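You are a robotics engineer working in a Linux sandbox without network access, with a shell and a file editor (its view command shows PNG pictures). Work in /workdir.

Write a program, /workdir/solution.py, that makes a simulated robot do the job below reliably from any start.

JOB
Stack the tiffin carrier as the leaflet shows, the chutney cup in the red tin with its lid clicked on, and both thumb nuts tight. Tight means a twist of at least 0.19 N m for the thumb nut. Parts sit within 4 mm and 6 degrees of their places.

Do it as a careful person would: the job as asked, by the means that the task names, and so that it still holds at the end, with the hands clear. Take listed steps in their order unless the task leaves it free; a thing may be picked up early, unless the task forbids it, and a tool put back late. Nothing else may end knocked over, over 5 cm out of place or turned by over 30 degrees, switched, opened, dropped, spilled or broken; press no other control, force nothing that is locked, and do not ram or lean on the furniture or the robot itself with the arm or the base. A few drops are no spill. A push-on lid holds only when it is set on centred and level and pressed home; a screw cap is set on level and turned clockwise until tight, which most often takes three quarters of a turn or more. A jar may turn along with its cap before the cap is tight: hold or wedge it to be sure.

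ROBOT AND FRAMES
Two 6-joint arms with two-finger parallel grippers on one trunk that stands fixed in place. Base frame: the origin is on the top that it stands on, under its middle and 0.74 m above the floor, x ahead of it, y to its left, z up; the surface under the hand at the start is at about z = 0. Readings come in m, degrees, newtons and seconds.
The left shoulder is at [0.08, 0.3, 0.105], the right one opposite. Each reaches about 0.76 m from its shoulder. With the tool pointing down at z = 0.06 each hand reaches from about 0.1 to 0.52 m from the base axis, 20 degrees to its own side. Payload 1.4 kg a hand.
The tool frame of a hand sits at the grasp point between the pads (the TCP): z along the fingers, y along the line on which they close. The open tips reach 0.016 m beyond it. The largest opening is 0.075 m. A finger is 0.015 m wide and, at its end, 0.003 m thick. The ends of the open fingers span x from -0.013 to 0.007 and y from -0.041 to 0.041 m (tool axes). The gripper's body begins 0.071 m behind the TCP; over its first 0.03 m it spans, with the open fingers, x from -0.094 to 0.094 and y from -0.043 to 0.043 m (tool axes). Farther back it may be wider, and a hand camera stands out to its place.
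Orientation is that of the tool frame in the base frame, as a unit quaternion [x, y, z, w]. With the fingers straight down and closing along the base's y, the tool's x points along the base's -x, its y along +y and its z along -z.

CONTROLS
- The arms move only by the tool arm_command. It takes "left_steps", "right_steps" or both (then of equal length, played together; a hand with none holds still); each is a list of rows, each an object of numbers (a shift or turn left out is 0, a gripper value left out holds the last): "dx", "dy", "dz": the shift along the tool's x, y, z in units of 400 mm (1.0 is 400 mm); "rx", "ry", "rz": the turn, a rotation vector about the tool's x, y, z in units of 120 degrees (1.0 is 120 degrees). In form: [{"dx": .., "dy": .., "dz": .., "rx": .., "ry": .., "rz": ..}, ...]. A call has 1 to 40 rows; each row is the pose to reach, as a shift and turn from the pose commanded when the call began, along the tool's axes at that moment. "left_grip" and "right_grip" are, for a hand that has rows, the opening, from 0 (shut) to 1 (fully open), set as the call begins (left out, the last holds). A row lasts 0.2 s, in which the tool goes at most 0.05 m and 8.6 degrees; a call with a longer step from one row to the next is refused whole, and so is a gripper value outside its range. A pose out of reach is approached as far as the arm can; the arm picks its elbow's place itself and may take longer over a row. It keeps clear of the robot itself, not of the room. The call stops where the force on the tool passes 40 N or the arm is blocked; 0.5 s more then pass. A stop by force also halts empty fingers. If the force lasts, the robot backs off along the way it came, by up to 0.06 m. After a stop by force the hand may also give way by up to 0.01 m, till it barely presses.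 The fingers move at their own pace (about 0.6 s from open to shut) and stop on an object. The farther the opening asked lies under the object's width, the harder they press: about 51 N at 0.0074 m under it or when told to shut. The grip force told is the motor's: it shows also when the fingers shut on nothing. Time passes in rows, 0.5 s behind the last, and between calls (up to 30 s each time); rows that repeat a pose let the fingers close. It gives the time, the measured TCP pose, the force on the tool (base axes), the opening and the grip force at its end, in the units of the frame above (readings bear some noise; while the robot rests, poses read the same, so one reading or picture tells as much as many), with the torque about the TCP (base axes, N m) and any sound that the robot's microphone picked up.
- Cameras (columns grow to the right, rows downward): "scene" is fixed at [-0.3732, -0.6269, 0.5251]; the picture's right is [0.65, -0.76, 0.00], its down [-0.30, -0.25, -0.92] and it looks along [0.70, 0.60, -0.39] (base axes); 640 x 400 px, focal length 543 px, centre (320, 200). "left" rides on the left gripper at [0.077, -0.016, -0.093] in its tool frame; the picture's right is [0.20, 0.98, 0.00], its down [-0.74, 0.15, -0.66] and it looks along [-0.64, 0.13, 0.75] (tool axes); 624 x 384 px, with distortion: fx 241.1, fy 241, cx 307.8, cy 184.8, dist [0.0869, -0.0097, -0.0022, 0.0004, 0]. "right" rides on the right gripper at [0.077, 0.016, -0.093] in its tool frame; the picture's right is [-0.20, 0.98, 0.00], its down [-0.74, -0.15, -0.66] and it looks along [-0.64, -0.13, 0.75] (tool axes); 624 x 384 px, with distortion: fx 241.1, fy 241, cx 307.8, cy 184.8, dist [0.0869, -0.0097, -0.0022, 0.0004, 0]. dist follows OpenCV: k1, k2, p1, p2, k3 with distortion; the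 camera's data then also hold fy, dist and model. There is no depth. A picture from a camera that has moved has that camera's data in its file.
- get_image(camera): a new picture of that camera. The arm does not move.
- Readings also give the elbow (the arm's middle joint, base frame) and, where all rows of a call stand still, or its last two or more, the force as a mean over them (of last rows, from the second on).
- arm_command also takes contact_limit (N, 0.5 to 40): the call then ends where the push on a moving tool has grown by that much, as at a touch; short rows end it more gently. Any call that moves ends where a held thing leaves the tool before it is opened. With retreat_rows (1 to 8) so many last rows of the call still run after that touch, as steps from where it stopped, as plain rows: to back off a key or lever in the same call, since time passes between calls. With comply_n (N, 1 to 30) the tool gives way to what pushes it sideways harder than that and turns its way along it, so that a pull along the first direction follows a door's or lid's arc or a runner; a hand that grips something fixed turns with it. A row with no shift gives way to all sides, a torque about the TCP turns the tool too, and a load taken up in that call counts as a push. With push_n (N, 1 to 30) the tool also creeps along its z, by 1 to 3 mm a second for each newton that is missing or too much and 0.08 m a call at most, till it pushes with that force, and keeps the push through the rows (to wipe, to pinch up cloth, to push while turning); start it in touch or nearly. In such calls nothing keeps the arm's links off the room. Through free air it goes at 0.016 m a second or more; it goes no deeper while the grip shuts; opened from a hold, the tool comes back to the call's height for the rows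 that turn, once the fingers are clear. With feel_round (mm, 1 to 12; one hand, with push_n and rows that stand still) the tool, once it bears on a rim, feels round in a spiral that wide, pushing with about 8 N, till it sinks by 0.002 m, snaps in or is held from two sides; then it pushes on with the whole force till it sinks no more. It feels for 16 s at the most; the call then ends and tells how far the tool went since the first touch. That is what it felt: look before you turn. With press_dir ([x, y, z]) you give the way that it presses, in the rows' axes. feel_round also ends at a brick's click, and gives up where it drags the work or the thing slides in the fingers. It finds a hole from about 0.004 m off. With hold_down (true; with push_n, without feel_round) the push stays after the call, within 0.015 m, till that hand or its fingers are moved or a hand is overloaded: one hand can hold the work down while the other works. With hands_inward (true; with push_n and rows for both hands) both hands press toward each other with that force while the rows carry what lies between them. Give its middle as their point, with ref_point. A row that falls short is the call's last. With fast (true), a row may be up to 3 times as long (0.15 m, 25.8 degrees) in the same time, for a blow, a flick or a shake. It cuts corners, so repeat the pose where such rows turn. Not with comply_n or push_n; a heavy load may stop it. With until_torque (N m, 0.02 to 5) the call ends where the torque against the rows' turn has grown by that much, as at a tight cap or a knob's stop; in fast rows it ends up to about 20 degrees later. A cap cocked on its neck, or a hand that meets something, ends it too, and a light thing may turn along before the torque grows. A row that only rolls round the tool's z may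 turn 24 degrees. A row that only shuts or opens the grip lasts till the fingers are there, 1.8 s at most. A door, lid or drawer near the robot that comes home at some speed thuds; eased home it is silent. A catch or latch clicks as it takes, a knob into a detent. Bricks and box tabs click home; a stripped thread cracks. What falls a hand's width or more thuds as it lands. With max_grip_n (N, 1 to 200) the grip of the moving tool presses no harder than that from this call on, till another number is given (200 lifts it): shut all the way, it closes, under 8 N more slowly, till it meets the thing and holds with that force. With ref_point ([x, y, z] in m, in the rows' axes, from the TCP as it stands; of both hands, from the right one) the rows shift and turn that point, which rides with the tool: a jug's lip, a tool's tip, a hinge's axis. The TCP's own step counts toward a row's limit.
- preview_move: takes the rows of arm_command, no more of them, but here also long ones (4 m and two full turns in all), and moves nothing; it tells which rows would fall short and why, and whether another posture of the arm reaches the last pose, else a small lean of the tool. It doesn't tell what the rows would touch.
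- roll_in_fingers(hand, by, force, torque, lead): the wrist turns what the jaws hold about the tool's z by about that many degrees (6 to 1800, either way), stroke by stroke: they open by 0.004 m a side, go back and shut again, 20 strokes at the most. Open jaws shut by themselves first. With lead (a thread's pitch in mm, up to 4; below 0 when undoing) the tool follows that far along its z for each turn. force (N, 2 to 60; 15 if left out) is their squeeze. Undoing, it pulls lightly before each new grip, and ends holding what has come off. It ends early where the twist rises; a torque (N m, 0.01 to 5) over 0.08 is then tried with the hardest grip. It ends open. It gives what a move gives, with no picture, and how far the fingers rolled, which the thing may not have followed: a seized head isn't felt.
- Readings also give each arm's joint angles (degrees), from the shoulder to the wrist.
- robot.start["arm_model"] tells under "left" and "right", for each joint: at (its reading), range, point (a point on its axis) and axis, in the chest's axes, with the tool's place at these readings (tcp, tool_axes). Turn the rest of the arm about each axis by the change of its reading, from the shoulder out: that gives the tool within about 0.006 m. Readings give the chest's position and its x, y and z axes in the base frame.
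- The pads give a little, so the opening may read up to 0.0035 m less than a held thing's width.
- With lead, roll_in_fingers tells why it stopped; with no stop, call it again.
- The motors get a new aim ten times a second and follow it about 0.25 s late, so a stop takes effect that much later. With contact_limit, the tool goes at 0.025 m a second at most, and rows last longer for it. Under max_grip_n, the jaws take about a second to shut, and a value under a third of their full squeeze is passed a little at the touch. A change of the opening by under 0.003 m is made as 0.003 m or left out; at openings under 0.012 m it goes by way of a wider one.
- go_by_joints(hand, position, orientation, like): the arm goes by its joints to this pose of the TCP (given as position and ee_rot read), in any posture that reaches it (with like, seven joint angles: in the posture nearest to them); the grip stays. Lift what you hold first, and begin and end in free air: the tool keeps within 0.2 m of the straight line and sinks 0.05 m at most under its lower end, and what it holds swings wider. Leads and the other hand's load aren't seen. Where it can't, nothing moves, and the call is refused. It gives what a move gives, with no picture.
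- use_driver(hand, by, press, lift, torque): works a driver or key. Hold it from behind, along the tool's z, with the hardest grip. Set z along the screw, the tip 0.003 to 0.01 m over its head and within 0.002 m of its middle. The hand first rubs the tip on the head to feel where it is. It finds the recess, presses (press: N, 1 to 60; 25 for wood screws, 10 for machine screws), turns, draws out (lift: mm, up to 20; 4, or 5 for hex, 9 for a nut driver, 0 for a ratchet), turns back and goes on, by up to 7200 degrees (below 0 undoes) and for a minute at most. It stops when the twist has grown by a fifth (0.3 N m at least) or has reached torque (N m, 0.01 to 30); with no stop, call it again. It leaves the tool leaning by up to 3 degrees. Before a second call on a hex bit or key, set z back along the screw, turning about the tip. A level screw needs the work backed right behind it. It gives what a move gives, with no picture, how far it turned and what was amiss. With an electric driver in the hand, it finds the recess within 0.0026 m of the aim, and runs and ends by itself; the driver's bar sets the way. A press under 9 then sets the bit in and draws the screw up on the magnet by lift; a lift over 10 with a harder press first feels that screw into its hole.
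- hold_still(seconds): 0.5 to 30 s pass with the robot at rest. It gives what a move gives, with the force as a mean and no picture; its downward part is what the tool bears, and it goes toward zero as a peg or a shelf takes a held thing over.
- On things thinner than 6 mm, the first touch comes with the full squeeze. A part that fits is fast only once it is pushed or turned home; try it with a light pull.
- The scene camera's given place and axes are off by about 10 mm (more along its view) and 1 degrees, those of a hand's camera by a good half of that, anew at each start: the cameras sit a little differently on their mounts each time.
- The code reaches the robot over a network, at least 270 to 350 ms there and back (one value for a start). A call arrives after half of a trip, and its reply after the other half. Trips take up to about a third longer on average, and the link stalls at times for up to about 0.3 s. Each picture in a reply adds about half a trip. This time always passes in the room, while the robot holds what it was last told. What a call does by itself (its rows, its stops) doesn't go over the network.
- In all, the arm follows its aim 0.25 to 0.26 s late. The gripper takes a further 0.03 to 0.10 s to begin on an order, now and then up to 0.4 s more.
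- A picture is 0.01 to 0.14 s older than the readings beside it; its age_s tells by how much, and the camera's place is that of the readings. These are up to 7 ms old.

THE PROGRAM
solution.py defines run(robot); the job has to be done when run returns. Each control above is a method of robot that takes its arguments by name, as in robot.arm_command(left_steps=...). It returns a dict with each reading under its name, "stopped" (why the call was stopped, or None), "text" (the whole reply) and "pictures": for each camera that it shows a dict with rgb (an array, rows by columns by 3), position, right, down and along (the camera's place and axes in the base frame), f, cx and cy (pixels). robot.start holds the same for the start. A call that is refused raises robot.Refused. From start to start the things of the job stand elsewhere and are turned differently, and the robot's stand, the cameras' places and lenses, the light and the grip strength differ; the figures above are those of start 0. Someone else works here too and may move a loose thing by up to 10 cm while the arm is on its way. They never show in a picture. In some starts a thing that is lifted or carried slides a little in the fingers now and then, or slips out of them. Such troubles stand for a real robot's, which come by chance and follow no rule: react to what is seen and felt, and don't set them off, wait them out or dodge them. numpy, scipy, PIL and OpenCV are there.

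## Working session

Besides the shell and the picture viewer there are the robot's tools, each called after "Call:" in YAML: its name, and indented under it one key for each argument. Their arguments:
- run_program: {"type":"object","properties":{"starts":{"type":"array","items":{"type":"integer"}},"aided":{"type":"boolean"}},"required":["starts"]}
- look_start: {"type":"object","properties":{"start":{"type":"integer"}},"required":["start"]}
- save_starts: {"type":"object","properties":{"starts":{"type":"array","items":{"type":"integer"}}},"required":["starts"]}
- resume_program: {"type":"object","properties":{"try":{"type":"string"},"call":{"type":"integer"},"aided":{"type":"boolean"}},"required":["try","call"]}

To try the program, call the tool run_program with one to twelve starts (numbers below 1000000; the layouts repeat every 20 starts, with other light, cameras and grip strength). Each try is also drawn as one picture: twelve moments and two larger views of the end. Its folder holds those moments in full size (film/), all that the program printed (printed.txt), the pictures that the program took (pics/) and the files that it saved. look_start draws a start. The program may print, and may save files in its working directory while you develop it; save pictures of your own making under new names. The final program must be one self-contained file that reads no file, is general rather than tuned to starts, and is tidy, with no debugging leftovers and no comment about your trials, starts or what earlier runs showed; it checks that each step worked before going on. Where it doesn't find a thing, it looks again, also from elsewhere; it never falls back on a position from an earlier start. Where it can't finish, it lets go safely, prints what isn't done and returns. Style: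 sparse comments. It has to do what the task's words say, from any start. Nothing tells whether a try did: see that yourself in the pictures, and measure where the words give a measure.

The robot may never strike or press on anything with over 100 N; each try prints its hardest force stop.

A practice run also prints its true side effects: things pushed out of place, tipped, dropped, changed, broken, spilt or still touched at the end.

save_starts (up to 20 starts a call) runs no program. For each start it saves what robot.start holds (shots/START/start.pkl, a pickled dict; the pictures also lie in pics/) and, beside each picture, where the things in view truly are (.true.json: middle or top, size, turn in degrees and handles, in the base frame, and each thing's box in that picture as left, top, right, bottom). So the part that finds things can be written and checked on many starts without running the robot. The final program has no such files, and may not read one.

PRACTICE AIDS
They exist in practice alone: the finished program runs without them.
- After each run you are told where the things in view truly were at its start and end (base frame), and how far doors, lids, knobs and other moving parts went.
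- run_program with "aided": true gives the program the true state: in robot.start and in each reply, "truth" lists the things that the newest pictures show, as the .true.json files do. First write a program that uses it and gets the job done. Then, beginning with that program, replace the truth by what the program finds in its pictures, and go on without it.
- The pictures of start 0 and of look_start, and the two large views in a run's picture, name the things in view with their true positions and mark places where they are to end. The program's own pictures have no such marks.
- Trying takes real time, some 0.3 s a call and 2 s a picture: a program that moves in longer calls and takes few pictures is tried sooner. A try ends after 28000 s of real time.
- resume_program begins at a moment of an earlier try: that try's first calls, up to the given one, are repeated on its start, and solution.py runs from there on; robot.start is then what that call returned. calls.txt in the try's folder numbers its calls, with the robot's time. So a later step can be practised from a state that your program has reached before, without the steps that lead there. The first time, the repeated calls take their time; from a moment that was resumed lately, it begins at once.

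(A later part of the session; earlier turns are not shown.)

```bash
cd /workdir && cat src/job.py
```

```text
# ---------------------------------------------------------------- steps

OVER_RODS = ROD_TOP + 0.012


class Step:
    """A thing to set on a base: at x and the height seat in the base's frame, first able to touch it at the height mouth."""

    def __init__(self, thing, hold, base, seat, mouth, eye=0.0, x=0.0, thread=0.0):
        self.thing, self.hold, self.base, self.seat, self.mouth, self.x, self.thread = thing, hold, base, seat, mouth, x, thread
        self.keys = np.array([(-ROD, 0, eye), (ROD, 0, eye)] if thing.eared else [(0, 0, eye)])
        self.spins = np.arange(0, 360, 180 if thing.eared else 7.5)
        self.spin, self.fumbles, self.tried, self.redo = 0.0, 0, dict.fromkeys(SIDES, 0), False

    def place(self, height, spin=None):
        return self.base.pose() @ shift(self.x, 0, height) @ turn("z", self.spin if spin is None else spin)

    def tool(self, height, spin=None):
        return self.place(height, spin) @ inv(self.thing.local)

    def top(self):
        return OVER_RODS - self.base.pose()[2, 3]

    def strain(self, arm, tools):
        """The strain of setting the thing in place, by turn along the first axis; a nut needs room to turn on."""
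        cost = strain(arm, tools, self.top() - self.seat, self.hold.loose, [self.thing])
        return cost + sum(np.minimum(np.roll(cost, k, 0), 3) / 6 for k in range(1, 9) if self.thread)

    def marks(self):
        """Points of the thing, and of what is under it, that a camera should see."""
        if self.thing.eared:
            eye = self.keys[0, 2]
            return np.array([(s * x, 0, z) for s in (-1, 1) for x, z in ((ROD, eye - 0.02), (ROD + 0.014, eye + 0.003))])
        r = self.thing.radius + 0.002
        return np.array([(r, 0, -0.005), (-r, 0, -0.005), (0, r, self.thing.height), (0, -r, self.thing.height)])

    def offsets(self):
        """How far the thing's key points lie beside their places, and at which heights the thing stands there."""
        x, y, z = apply(inv(self.place(0)) @ self.thing.pose(), self.keys).T
        return np.hypot(np.abs(x) - np.abs(self.keys[:, 0]), y), z - self.keys[:, 2]

    def nearest_seat(self):
        """The pose in the base's frame that the thing has if it is in place."""
        local = inv(self.base.pose()) @ self.thing.pose()
        height, yaw = np.clip(local[2, 3], self.seat - self.thread, self.seat), yaw_of(local)
        return standing(self.x, 0, height, yaw - wrap(yaw, 180) * self.thing.eared)

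    def seated(self):
        (beside, heights), seat = self.offsets(), self.nearest_seat()
        limit = 0.0035 if self.thing.eared or self.thread else 0.0025
        return (beside.max() < limit + 0.0005 and np.abs(heights - seat[2, 3]).max() < limit
                and tilt_of(inv(self.base.pose()) @ self.thing.pose()) < (9 if self.thread else 5))

    def sure(self):
        """Whether the height and the tilt of the thing on its base are known well enough to judge them."""
        G = self.thing.seen_from(self.base)[1]
        return (np.diag(G @ self.thing.tracker.cov @ G.T) < spread_of(2, 1.2, 2.5 if self.thread else 1.6, 360) ** 2).all()


def leaflet(scene):
    frame, red = scene.frame, scene.tins[3]
    steps = [Step(tin, by_wall(), frame, 0.005 + i * TIN_PITCH, ROD_TOP - TIN_EYE, TIN_EYE) for i, tin in enumerate(scene.tins)]
    steps += [Step(scene.cup, by_sides(CUP_RADIUS, 0.011, 0.012, 0.008, 15), red, 0.0088, 0.0146),
              Step(scene.cap, by_sides(CAP_RADIUS, 0.0015, 0.005, 0.008, 20), scene.cup, 0.018, CUP_HEIGHT),
              Step(scene.lid, by_sides(0.0105, 0.0105, 0.018, 0.009, 200), frame, 0.173, ROD_TOP - 0.006, 0.006),
              Step(scene.handle, by_bar(), frame, 0.198, ROD_TOP)]
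    return steps + [Step(nut, by_sides(NUT_RADIUS, 0.002, 0.009, 0.008, 30), frame, NUT_START, ROD_TOP, 0, x, NUT_START - NUT_SEAT)
                    for nut, x in zip(scene.nuts, (-ROD, ROD))]


# ---------------------------------------------------------------- turning the nuts

NUT_OPEN, NUT_PINCH = 0.038, 0.024
SNUG, TIGHT = 0.12, 0.25


class Winder:
    """A hand that turns a nut clockwise about its rod, from the heading first to the heading last."""

    def __init__(self, arm, step, style, first, last):
        self.arm, self.step, self.style, self.first, self.last = arm, step, style, first, last

    def heading(self):
        return self.first + wrap(yaw_of(self.arm.pose() @ inv(self.style)) - self.first)

    def height(self):
        return self.step.offsets()[1][0]

    def poses(self, headings):
        return shift(*self.step.place(max(self.height(), NUT_SEAT))[:3, 3]) @ turn("z", headings) @ self.style

    def backed(self, by):
        return self.poses((self.first + self.last) / 2) @ shift(0, 0, -by)

    def turned(self, angle):
        nut = self.step.thing
        nut.local = raised(nut.local, -angle / 360 * THREAD_PITCH)
        nut.loosen(spread_of(0, 0.12, 0, 0))


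def stroke(ends, opening, rate, pull=(0, 0, 0), **options):
    """Set the fingers to the opening, then turn each winder to its end, by about rate degrees a row."""
    rows = int(max(abs(end - winder.heading()) for winder, end in ends.items()) / rate)
    shares = np.cumsum(np.r_[0, 0, 0.5, np.ones(rows), 0.5, 0]) / (rows + 1)
    pulls, aims = shift(*np.outer(pull, np.minimum(3 * shares, 1))), {}
    for winder, end in ends.items():
        poses = pulls @ winder.poses(end + (winder.heading() - end) * (1 - shares))
        aims[winder.arm] = winder.arm.aims(winder.arm.joints_for(poses))
    send(aims, opening, **options)


def plunge(winders, start, end):
    """Move the hands along their fingers, from one distance off their nuts to another."""
    distances = np.r_[np.linspace(start, end, 6)[1:], end, end]
    send({w.arm: w.arm.aims(w.arm.joints_for(np.array([w.backed(d) for d in distances]))) for w in winders}, NUT_OPEN)


def widest_sweeps(arms, steps):
    """A winder for each nut, with the widest sweeps in which the two hands stay clear of each other."""
    leans, headings, options = np.flatnonzero(LEANS >= 10), -np.arange(0, 360, 5.0), []
    styles = raised(steps[0].hold.poses[0, leans], 0.0015)
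    for pair in (steps, steps[::-1]):
        able, balls = [], []
        for arm, step in zip(arms, pair):
            poses = shift(*step.place(NUT_SEAT)[:3, 3]) @ turn("z", headings[:, None]) @ styles
            able.append(strain(arm, poses, step.thread, NUT_OPEN, [step.thing]) < 3)
            balls.append(arm.balls(arm.hand.joints_for(poses[able[-1]]), NUT_OPEN))
        free = np.zeros(able[0].shape + able[1].shape, bool)
        for (i, a), first in zip(np.argwhere(able[0]), balls[0]):
            free[i, a][able[1]] = apart(balls[1], first).min(1) > BERTH + 0.005
        for sweep in range(5, 115, 5):
            free = free & np.roll(free, -1, 0)
            free = free & np.roll(free, -1, 2)
            if free.any():
                i, a, j, b = min(np.argwhere(free), key=lambda k: k[1] ** 2 + k[3] ** 2)
                options.append((sweep - a - b, [Winder(arm, step, styles[style], headings[k], headings[k] - sweep)
                                                for arm, step, style, k in zip(arms, pair, (a, b), (i, j))]))
    if not options:
        raise Setback("the hands can't get at both nuts")
    return max(options, key=lambda option: option[0])[1]


# ---------------------------------------------------------------- the job

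# joint readings of the left arm that overlook its side of the table
OVERVIEWS = np.array([(0, -15, 85, 82, 0, 0), (-25, -15, 85, 82, 0, 0), (30, -20, 87, 82, 30, -100),
                      (0, -15, 85, 82, 35, -100), (-15, -10, 85, 82, -35, 100), (-42, -5, 85, 80, -35, 100)], float)
SPOTS = np.array([(x, y, 0) for x in (0.19, 0.34, 0.49) for y in np.linspace(-0.54, 0.54, 7)])
CROSS = np.array([(1, 0, 0), (0, 1, 0), (-1, 0, 0), (0, -1, 0)])


class Unfinished(Exception):
    """The job can't go on."""


class Job:
    def __init__(self, robot):
        self.robot, self.scene = robot, Scene(robot.start)
        self.arms = left, right = [Arm(robot, self.scene, side) for side in SIDES]
        left.other, right.other = right, left
        self.steps = leaflet(self.scene)

    # ---- looking

    def look(self, arm, things=None):
        """Take a picture and return the things that it shows; loose ones that have left their places are sought in it."""
        scene, things = self.scene, things or self.scene.near()
        seen = arm.look(things)
        for thing in scene.loose():
            loaded = any(other.parent is thing for other in scene.things)
            if thing in things and thing.misses and not loaded and scene.find(thing, scene.album[-1:], 0.7):
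                debug("refound", thing.name, est(thing), tru(thing))
                if scene.track(scene.album[-1], thing):
                    seen.append(thing)
                if scene.homes:
                    scene.fence()
        return seen

    def survey(self):
        scene = self.scene
        for arm in self.arms:
            arm.play(line(arm.q, np.array([0, -5, 95, 82, 0, 0]), 0.025))
        for i, view in enumerate(OVERVIEWS):
            for arm in self.arms:
                with suppress(Setback):
                    arm.travel(view * MIRROR[arm.side], 0.0 if i == 1 else WIDEST)
                    self.look(arm, scene.things)
                    for thing in scene.tins + [scene.lid, scene.frame]:
                        if not thing.known and scene.find(thing, scene.album[-1:], 0.7):
                            scene.track(scene.album[-1], thing)
            if i == 4:
                self.arms[1].travel(self.arms[1].rest)
        for thing in scene.things:
            if not thing.known:
                scene.find(thing, scene.album)
        scene.review(scene.things, scene.album)
        scene.fence()

    def post(self, arm, targets, known, blinds=(), **options):
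        """Post a hand where it adds most to what is known of the targets; returns what is known then."""
        blinds = list(blinds) + [(thing.shape, thing.pose()) for thing in self.scene.stack()[3:4]]
        with suppress(Blocked):
            arm.travel(vantage(arm, targets, blinds, known, **options))
        return 0.7 * known + sight(targets, *in_view(arm, arm.pose()[None], targets, blinds))

    def search(self, thing, guesses=()):
        """Look over the table from above, first where the thing was last, and check a find from a second side."""
        scene, last = self.scene, thing.pose()[:3, 3] * (1, 1, 0)
        spots = sorted(SPOTS, key=lambda spot: norm(spot - last))
        if last.any():
            spots = [guess[:3, 3] for guess in guesses[:1]] + [last] + spots
        for second_choice in (0, -1):
            for spot in spots:
                arm = sorted((arm for arm in self.arms if not arm.held()), key=lambda arm: norm(spot - arm_root(arm.side)))[second_choice]
                if norm(spot[:2] - arm.other.pose()[:2, 3]) < 0.25 and not arm.other.held():
                    arm.other.travel(arm.other.rest)
                self.post(arm, spot + 0.1 * CROSS, 0.0, steep=0.9)
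                self.look(arm, scene.things)
                if scene.find(thing, scene.album[-1:], 0.2, guesses):
                    targets = thing.pose()[:3, 3] + (thing.radius + 0.01) * CROSS + 0.01 * UP
                    self.post(arm, targets, 3 * sight(targets, *in_view(arm, arm.pose()[None], targets, [])), steep=0.6)
                    thing.known = False
                    self.look(arm, scene.things)
                    if scene.find(thing, scene.album[-2:], 1.0, guesses):
                        scene.review([thing], scene.album[-2:])
                        debug("refound", thing.name, est(thing), tru(thing))
                        return scene.fence()
        raise Unfinished("the %s can't be found" % thing.name)

    def watch(self, arm):
        """Look how the thing lies in the hand."""
        thing = arm.held()
        thing.loosen(spread_of(0.2, 0.2, 0.2, 0.2 * thing.eared))
        seen = self.look(arm)
        if thing not in seen:
            thing.loosen(spread_of(5, 5, 7, 7 * thing.eared))
            self.scene.track(self.scene.album[-1], thing)
            debug("unseen", thing.name, thing.misses)
        return seen

    def inspect(self, arm, step):
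        """Look with both hands; returns whether they see the carrier."""
        seen = self.watch(arm) + self.look(arm.other)
        debug("inspect", arm, step)
        return any(thing is not step.thing for thing in seen)

    def assist(self, arm, step, known):
        """Post the other hand to watch a thing go in."""
        poised, tool = step.place(step.mouth + 0.005), step.tool(step.mouth + 0.005)
        marks, blinds = apply(poised, step.marks()), [(step.thing.shape, poised)]
        if known is None:
            stacked = [(thing.shape, thing.pose()) for thing in self.scene.stack()[3:4]]
            known = 0.5 * sight(marks, *in_view(arm, tool[None], marks, blinds + stacked))
        blinds.append((hand_shape(arm.side, arm.hand.opening), tool))
        return self.post(arm.other, marks, known, blinds, avoid=self.shaft(arm, step))

    def confirm(self, step):
        """Make sure that the thing sits in its place, looking from other sides while in doubt."""
        thing, known, sightings = step.thing, 0.0, 0
        for k in range(5):
            arm = sorted(self.arms, key=lambda arm: gap(arm.pose(), thing.pose())[0])[::-1][k > 2]
            if k:
                known = self.post(arm, apply(step.place(step.seat), step.marks()), known, [(thing.shape, thing.pose())])
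                thing.loosen(spread_of(1, 2, 2, 1) * (not step.seated()))
            sightings += thing in self.look(arm)
            debug("inspect", arm, step)
            if sightings and step.seated() and (step.sure() or sightings > 2):
                thing.attach(step.base)
                thing.tumbled = False
                spread = spread_of(0.3, 5, 1, 90) if step.thread else spread_of(1, 0.7, 0.7, 1 if thing.eared else 90)
                return self.scene.tracker.assume(thing, step.base, step.nearest_seat(), spread)
        thing.lose()
        thing.known = sightings > 1
        raise Setback("the %s isn't in its place" % thing.name)

    # ---- taking

    def lift(self, thing):
        """How far a thing has to rise from where it lies before it can travel."""
        on_frame = norm((thing.pose() - self.scene.frame.pose())[:2, 3]) < 0.08
        return max(OVER_RODS - thing.pose()[2, 3], 0.035) if on_frame else HOVER - thing.height

    def taking(self, arm, step):
        """The cost of each of the ways to take the thing where it lies."""
        thing, hold = step.thing, step.hold
        cost = strain(arm, thing.pose() @ hold.poses, self.lift(thing), hold.gape, [thing]) + (hold.awkward / 50) ** 2
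        cost += ((-SIGN[arm.side] * thing.pose()[1, 3] - 0.03).clip(0) / 0.1) ** 2
        if thing.eared:
            seen = in_view(arm, hold.poses.reshape(-1, 4, 4), step.marks(), [(thing.shape, np.eye(4))])[1]
< truncated lines 292-373 >
...t in place, by way of a better berth if it lies badly."""
        for bearable in (4, 7, 12, np.inf):
            cost, arm, grasp = self.choose(step)
            if cost < bearable:
                self.pick(arm, step, grasp)
                return arm
            cost, arm, grasp = self.relay(step)
            if cost < bearable + 8:
                self.pick(arm, step, grasp)
                self.set_aside(arm, step)
        step.thing.known = False
        raise Setback("no hand can take the %s to its place" % step.thing.name)

    # ---- placing

    def set_aside(self, arm, step):
        thing = step.thing
        berths, unfit = self.berths(thing)
        cost = unfit + strain(arm, berths @ inv(thing.local), 0.06, step.hold.loose, [thing])
        if not np.isfinite(cost).any():
            raise Setback("there is no room to set the %s down" % thing.name)
        berth = berths[cost.argmin()]
        low = berth @ inv(thing.local)
        self.make_way(arm, raised(low, 0.06), self.column(arm, low, 0.06, step.hold.loose))
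        self.watch(arm)
        arm.slide(raised(berth @ inv(thing.local), -0.002), 0.03)
        arm.grip(step.hold.loose)
        thing.reset(None, berth, spread_of(3, 2, 3, 3 * thing.eared))
        thing.tumbled = True
        arm.rise()
        if thing not in self.look(arm):
            thing.known = False
            raise Setback("the %s has rolled away" % thing.name)

    def bring(self, arm, step):
        cost = step.strain(arm, step.tool(step.seat, step.spins))
        if np.isinf(cost.min()):
            raise Setback("the %s can't be set in place as it is held" % step.thing.name)
        step.spin = step.spins[cost.argmin()]
        self.make_way(arm, step.tool(step.top()), self.shaft(arm, step))

    def align(self, arm, step, height, tolerance, tries):
        for i in range(tries):
            arm.settle(step.tool(height))
            self.inspect(arm, step)
            beside, heights = step.offsets()
            if beside.max() < tolerance * (1 + 0.25 * i) and np.abs(heights - height).max() < 0.003:
                return

    def jostled(self, arm, step):
        """Look again after the thing may have touched its base."""
        step.thing.loosen(spread_of(1, 1.5, 2, 1))
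        self.scene.frame.loosen(spread_of(1, 0, 0, 0.8))
        self.inspect(arm, step)

    def insert(self, arm, step):
        poised, frame = step.mouth + 0.005, self.scene.frame
        known = self.assist(arm, step, None)
        if not self.inspect(arm, step):
            frame.loosen(spread_of(15, 0, 0, 8))
            known = self.assist(arm, step, known)
            if not self.inspect(arm, step):
                frame.known = bool(self.scene.stack())
                raise Setback("the %s isn't where it was" % step.base.name)
        if step.offsets()[0].max() > 0.025:
            raise Setback("the %s has been moved" % step.base.name)
        if step.offsets()[0].max() > 0.004:
            self.align(arm, step, step.top(), 0.003, 4)
        arm.slide(step.tool(poised + 0.007), 0.04, 0)
        self.align(arm, step, poised, 0.0015, 2)
        for _ in range(3):
            known = self.assist(arm, step, known)
            self.inspect(arm, step)
            if step.offsets()[0].max() > 0.0006:
                self.align(arm, step, poised, 0.0006, 5)
            for depth in (0.012, 0.022):
                arm.slide(raised(arm.pose(), max(step.mouth - depth, step.seat - depth / 4) - step.offsets()[1].mean()), 0.008)
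                self.jostled(arm, step)
                beside, heights = step.offsets()
                if heights.max() < max(step.mouth - 0.006, step.seat + 0.002) and beside.max() < 0.005:
                    return
                if heights.max() > step.mouth - 0.001 or beside.max() > 0.005:
                    break
            arm.slide(raised(arm.pose(), poised + 0.002 - step.offsets()[1].min()), 0.02, 0)
            step.thing.loosen(spread_of(1, 1.5, 2, 1))
            frame.loosen(spread_of(1, 0, 0, 0.8))
            self.align(arm, step, poised, 0.0015, 2)
        raise Setback("the %s doesn't go in" % step.thing.name)

    def lower(self, arm, step):
        if step.offsets()[1].mean() > step.seat + 0.016:
            arm.slide(step.tool(step.seat + 0.012), 0.04, 0)
        arm.slide(step.tool(step.seat - 0.003), 0.012)
        self.scene.frame.loosen(spread_of(2, 0, 0, 1.5))
        self.jostled(arm, step)

    def start_thread(self, arm, step):
        """Give the nut that is still in the hand a first turn, so that it takes the thread."""
        first = yaw_of(step.thing.pose())
        winder, headings = Winder(arm, step, inv(step.thing.local), first, first), first - np.arange(0, 95, 5.0)
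        able = strain(arm, winder.poses(headings[1:]), step.top() - step.seat, NUT_OPEN, [step.thing]) < 6
        headings = headings[:np.cumprod(able).sum() + 1]
        swept = arm.balls(arm.joints_for(winder.poses(headings)), NUT_OPEN).reshape(-1, 4)
        if apart(arm.other.balls(arm.other.q), swept).min() < BERTH + 0.005:
            arm.other.travel(arm.other.rest)
        debug("note first stroke", headings[0] - headings[-1])
        stroke({winder: headings[-1]}, None, 5, (0, 0, -0.002))
        self.scene.frame.loosen(spread_of(1.5, 0, 0, 1.5))

    def release(self, arm, step):
        thing = step.thing
        arm.grip(NUT_OPEN if step.thread else step.hold.loose)
        thing.reset(step.base, step.nearest_seat(), spread_of(2, 3, 4, 1.5 * thing.eared))
        self.scene.frame.loosen(spread_of(1, 0, 0, 1))
        arm.slide(drawn_off(arm.pose(), min(0.028, step.top() - step.seat)), 0.05)
        self.look(arm)
        arm.rise()

    def press_cap(self, step):
        """Press on the middle of the cup's lid with shut fingers, harder each time, until it snaps."""
        cap, options = step.thing, []

        def touching(style):
            return shift(*apply(cap.pose(), (0, 0, CAP_HEIGHT))) @ style

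        for arm in self.arms:
            heading = deg(np.arctan2(*(cap.pose()[:3, 3] - arm_root(arm.side))[1::-1]))
            styles = turn("z", heading) @ leaning(np.arange(10, 46, 5.0)) @ shift(*-FINGERTIP)
            cost = strain(arm, touching(styles), 0.06, 0.0, [cap]) + np.arange(len(styles)) * 0.2
            options.append((cost.min() + 3 * gap(arm.pose(), cap.pose())[0], arm, styles[cost.argmin()]))
        _, arm, style = min(options, key=lambda option: option[0])
        self.make_way(arm, raised(touching(style), 0.06), self.column(arm, touching(style), 0.06, 0.0), 0.0)
        for force in (30, 42, 58):
            for _ in range(2):
                arm.settle(raised(touching(style), 0.008))
                self.look(arm)
            arm.slide(raised(touching(style), -0.001), 0.01)
            arm.press(force)
            debug("pressed", force, arm.heard)
            cap.loosen(spread_of(1, 2, 2, 0))
            self.scene.frame.loosen(spread_of(1.5, 0, 0, 1))
            arm.slide(raised(arm.pose(), 0.012), 0.03)
            self.look(arm)
            if self.snapped():
                break
        arm.rise()

    def snapped(self):
        return any("snap" in arm.heard for arm in self.arms)

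    def put(self, step):
        thing, scene = step.thing, self.scene
        scene.focus = [thing, step.base]
        if not scene.frame.known:
            self.search(scene.frame)
        if not thing.known:
            over_base = norm((thing.pose() - step.base.pose())[:2, 3]) < 0.1
            self.search(thing, [step.base.pose() @ step.nearest_seat(), thing.pose()] if over_base else [])
        if thing.held() or step.redo or not step.seated():
            arm = self.holder() or self.fetch(step)
            self.bring(arm, step)
            step.redo, arm.heard, arm.other.heard = False, "", ""
            self.insert(arm, step)
            if step.thread:
                self.start_thread(arm, step)
            else:
                self.lower(arm, step)
            self.release(arm, step)
        self.confirm(step)
        if thing is scene.cap and not self.snapped():
            self.press_cap(step)
            self.confirm(step)
            if not self.snapped():
                step.redo = True
                raise Setback("the cup's lid doesn't click")

    # ---- fastening

    def follow(self, arm):
        """Keep track of the carrier, which the hands may have shifted."""
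        scene = self.scene
        for spread in (1, 6):
            scene.frame.loosen(spread_of(spread, 0, 0, spread))
            if len(self.look(arm, scene.stack()[-3:] + scene.nuts)) > 1:
                return
        raise Setback("the carrier is out of sight")

    def run_down(self, winders):
        """Spin both nuts down at once with a light pinch, steering the carrier back to where it stood."""
        frame = self.scene.frame
        home = frame.pose()[:3, 3]
        for i in range(int(1.6 * 360 * winders[0].step.thread / THREAD_PITCH / (winders[0].first - winders[0].last))):
            high = [winder for winder in winders if winder.height() > NUT_SEAT + 0.0006]
            if not high:
                return
            stroke({winder: winder.first for winder in high}, NUT_OPEN, 7)
            self.follow(high[i % len(high)].arm)
            pull = np.clip(0.2 * (home - frame.pose()[:3, 3]), -0.0015, 0.0015) * (1, 1, 0) - 0.0015 * UP * (i < 2)
            stroke({winder: winder.last for winder in high}, NUT_PINCH, 5, pull)
            for winder in high:
                winder.turned(0.93 * (winder.first - winder.last))
            debug("wound", winders)
        for winder in high:
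            winder.step.thing.lose()
        raise Setback("a nut doesn't go down")

    def twist(self, winder, torque, rate):
        """Turn one nut with a firm grip until its twist has grown by the torque; returns how far it went."""
        total, half = 0, min(winder.first - winder.last, 32 * rate) / 2
        middle = (winder.first + winder.last) / 2
        while total < 720:
            winder.arm.grip(NUT_OPEN)
            stroke({winder: middle + half}, None, 7)
            self.follow(winder.arm)
            winder.arm.nudge(winder.poses(middle + half), 0.001)
            if abs(winder.arm.grip(0, 30) - 2 * NUT_RADIUS) > 0.003:
                winder.step.thing.lose()
                raise Setback("the fingers didn't get the %s" % winder.step.thing.name)
            start, stopped = winder.heading(), ""
            try:
                stroke({winder: middle - half}, None, rate, until_torque=torque)
            except Stopped as stop:
                stopped = str(stop)
            total += max(start - winder.heading(), half * (not stopped))
            winder.turned(start - winder.heading())
            debug("twisted", winder, torque, total, stopped)
            if "torque" in stopped:
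                return total
            if stopped:
                break
        raise Setback("the %s doesn't get tight" % winder.step.thing.name)

    def tighten(self, winders):
        """Snug both nuts, then tighten them in turn until neither gives; the idle hand steadies the carrier."""
        for winder in winders:
            self.twist(winder, SNUG, 3)
        for _ in range(5):
            if max([self.twist(winder, TIGHT, 1.2) for winder in winders]) < 15:
                return
        raise Setback("the nuts keep giving")

    def fasten(self, steps):
        for step in steps:
            self.put(step)
        self.scene.focus = []
        first, second = winders = widest_sweeps(self.arms, steps)
        debug("note sweeps", [(w.step.x, w.first, w.last, round(180 - tilt_of(w.style))) for w in winders])
        self.make_way(first.arm, first.backed(0.035), self.column(first.arm, first.backed(0.035), 0, NUT_OPEN), NUT_OPEN)
        second.arm.travel(second.arm.joints_for(second.backed(0.035)), NUT_OPEN)
        for start, end in ((0.035, 0.018), (0.018, 0)):
            for arm in self.arms:
                self.follow(arm)
            plunge(winders, start, end)
        self.run_down(winders)
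        self.tighten(winders)
        debug("probe", winders)
        for arm in self.arms:
            arm.grip(NUT_OPEN)
        stroke({winder: (winder.first + winder.last) / 2 for winder in winders}, None, 5)
        plunge(winders, 0, 0.035)
        for arm in self.arms:
            self.follow(arm)
        debug("wound", winders)
        if not all(step.seated() for step in self.steps[-4:]) or max(winder.height() for winder in winders) > NUT_SEAT + 0.0025:
            raise Setback("the nuts aren't down on the handle")

    # ---- seeing it through

    def recover(self, patience=1):
        """Get the hands clear; a thing that has been fumbled too often is set down to be taken afresh."""
        for arm in self.arms:
            if not arm.held() and arm.hand.opening > EMPTY and arm.reading[arm.side + "_grip_force"] > 2:
                arm.grip(arm.hand.opening + 0.012)
            with suppress(Setback):
                arm.rise()
        for step in self.steps:
            if step.thing.held():
                step.fumbles += 1
                if step.fumbles > patience:
                    self.set_aside(self.holder(), step)
                    step.fumbles = 0

    def holder(self):
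        return next((arm for arm in self.arms if arm.held()), None)

    def persist(self, action, *arguments):
        """Repeat an action, from wherever the last attempt left things, until it has worked."""
        for attempt in range(7):
            try:
                if attempt:
                    self.recover()
                return action(*arguments)
            except (Setback, self.robot.Refused) as setback:
                debug("setback", setback)
                reason = str(setback)
        raise Unfinished(reason)

    def withdraw(self):
        self.recover(patience=0)
        for arm in sorted(self.arms, key=lambda arm: -arm.pose()[2, 3]):
            arm.travel(arm.rest)

    def run(self):
        tasks = [("setting the %s in place" % step.thing.name, self.put, step) for step in self.steps]
        tasks.append(("tightening the nuts", self.fasten, self.steps[-2:]))
        try:
            self.persist(self.survey)
            for thing in self.scene.things:
                if not thing.known:
                    with suppress(Unfinished):
                        self.persist(self.search, thing)
            while tasks:
                debug("step", tasks[0][0])
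                self.persist(*tasks[0][1:])
                del tasks[0]
            print("The carrier is stacked and both nuts are tight.")
        except Unfinished as reason:
            print("Stopped, since %s. Not done: %s." % (reason, ", ".join(task[0] for task in tasks)))
        try:
            self.persist(self.withdraw)
        except Unfinished as reason:
            print("The hands aren't back at rest, since %s." % reason)
```

```bash
cd /workdir && sed -n 288,378p src/job.py
```

```text
        cost = strain(arm, thing.pose() @ hold.poses, self.lift(thing), hold.gape, [thing]) + (hold.awkward / 50) ** 2
        cost += ((-SIGN[arm.side] * thing.pose()[1, 3] - 0.03).clip(0) / 0.1) ** 2
        if thing.eared:
            seen = in_view(arm, hold.poses.reshape(-1, 4, 4), step.marks(), [(thing.shape, np.eye(4))])[1]
            cost += 1 - seen.mean(1).reshape(cost.shape)
        return cost

    def choose(self, step):
        """The cost, arm and hold that suit best both where the thing lies and where it goes; failed ones count less."""
        options = []
        for arm in self.arms:
            give = step.strain(arm, step.place(step.seat, 0) @ step.hold.poses)
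            cost = self.taking(arm, step) + np.min([np.roll(give, -round(spin * len(give) / 360), 0) for spin in step.spins], 0)
            again = max(step.tried[arm.side] - 1, 0)
            best = (cost + RANDOM.uniform(0, again, cost.shape)).argmin()
            options.append((cost.flat[best] + again, cost.flat[best], arm, step.hold.poses.reshape(-1, 4, 4)[best]))
        debug("choose", step.thing.name, [round(o[0], 2) for o in options])
        return min(options, key=lambda option: option[0])[1:]

    def berths(self, thing):
        """Poses in which a thing can be set down where things have lain, and how ill each suits for taking it again."""
        others = [other for other in self.scene.loose() if other is not thing]
        spots = [spot for spot, radius in self.scene.homes.items() if radius >= thing.radius
                 and all(norm(other.pose()[:2, 3] - spot) > other.radius + thing.radius + 0.01 for other in others)]
        spots = sorted(spots, key=lambda spot: norm(np.subtract(spot, (0.33, 0))))[:4]
        poses = np.reshape([standing(*spot, TRAY, yaw) @ rest for spot in spots for yaw in range(0, 360, 30) for rest in thing.rests], (-1, 4, 4))
        tight = self.scene.room(placed(thing.balls, raised(poses, 0.012)), [thing]).min(1) < 0.004
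        return poses, 3 * (1 - poses[:, :3, 2] @ (-0.3, 0, 1)) + ((poses[:, :2, 3] - (0.33, 0)) ** 2).sum(1) / 0.25 ** 2 + 10 * tight

    def relay(self, step):
        """The cost, arm and hold to move a thing that lies badly to a better berth."""
        (berths, unfit), options = self.berths(step.thing), []
        for arm in self.arms:
            take = self.taking(arm, step).ravel()
            some = np.argsort(take + RANDOM.uniform(0, 3, take.shape))[:100]
            grasps = step.hold.poses.reshape(-1, 4, 4)[some]
            cost = take[some] + (unfit[:, None] + strain(arm, berths[:, None] @ grasps, 0.06, step.hold.loose, [step.thing])).min(0, initial=np.inf)
            options.append((cost.min(), arm, grasps[cost.argmin()]))
        debug("relay", step.thing.name, [round(o[0], 2) for o in options])
        return min(options, key=lambda option: option[0])

    def column(self, arm, low, height, opening):
        return arm.balls(arm.joints_for(raised(low, np.linspace(0, height, 5))), opening).reshape(-1, 4)

    def shaft(self, arm, step):
        return self.column(arm, step.tool(step.seat), step.top() - step.seat, step.hold.loose)

    def make_way(self, arm, top, column, opening=None):
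        """Travel to the top of a column, after the other arm has left it and the way there."""
        other = arm.other
        if apart(other.balls(other.q), column).min() > MARGIN + BERTH:
            with suppress(Blocked):
                return arm.travel(arm.joints_for(top), opening)
        other.travel(other.rest)
        arm.travel(arm.joints_for(top), opening)

    def pick(self, arm, step, grasp):
        thing, hold, lift = step.thing, step.hold, self.lift(step.thing)
        low, step.tried[arm.side] = thing.pose() @ grasp, step.tried[arm.side] + 1
        self.make_way(arm, raised(drawn_off(low, 0.03), lift - 0.03), self.column(arm, low, lift, hold.gape), hold.gape)
        thing.loosen(spread_of(1.5, 0, 0, 1.5 * thing.eared))
        if thing not in self.look(arm, self.scene.things):
            thing.known = False
            raise Setback("the %s isn't where it was" % thing.name)
        for _ in range(3):
            if gap(low, thing.pose() @ grasp)[0] > 0.012:
                raise Setback("the %s has been moved" % thing.name)
            arm.settle(drawn_off(thing.pose() @ grasp, 0.03))
            self.look(arm, self.scene.things)
            if gap(arm.pose(), drawn_off(thing.pose() @ grasp, 0.03))[0] < 0.002:
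                break
        arm.slide(thing.pose() @ grasp, 0.03)
        arm.nudge(thing.pose() @ grasp, 0.0018)
        debug("grasp", arm, thing, grasp)
        local = inv(arm.pose()) @ thing.pose()
        if not max(hold.width - 0.0035, EMPTY) < arm.grip(0, hold.force) < hold.width + 0.003:
            arm.grip(hold.gape)
            thing.loosen(spread_of(4, 2, 0, 4 * thing.eared))
            raise Setback("the fingers didn't get the %s" % thing.name)
        thing.reset(arm.hand.tool, shift(0, (inv(grasp) - local)[1, 3], 0) @ local, spread_of(2, 2, 3, 3 if thing.eared else 0.3))
        arm.rise()
        self.watch(arm)
        debug("lifted", arm, thing, grasp)

    def fetch(self, step):
        """Take the thing in a hold that can set it in place, by way of a better berth if it lies badly."""
        for bearable in (4, 7, 12, np.inf):
            cost, arm, grasp = self.choose(step)
            if cost < bearable:
                self.pick(arm, step, grasp)
                return arm
```

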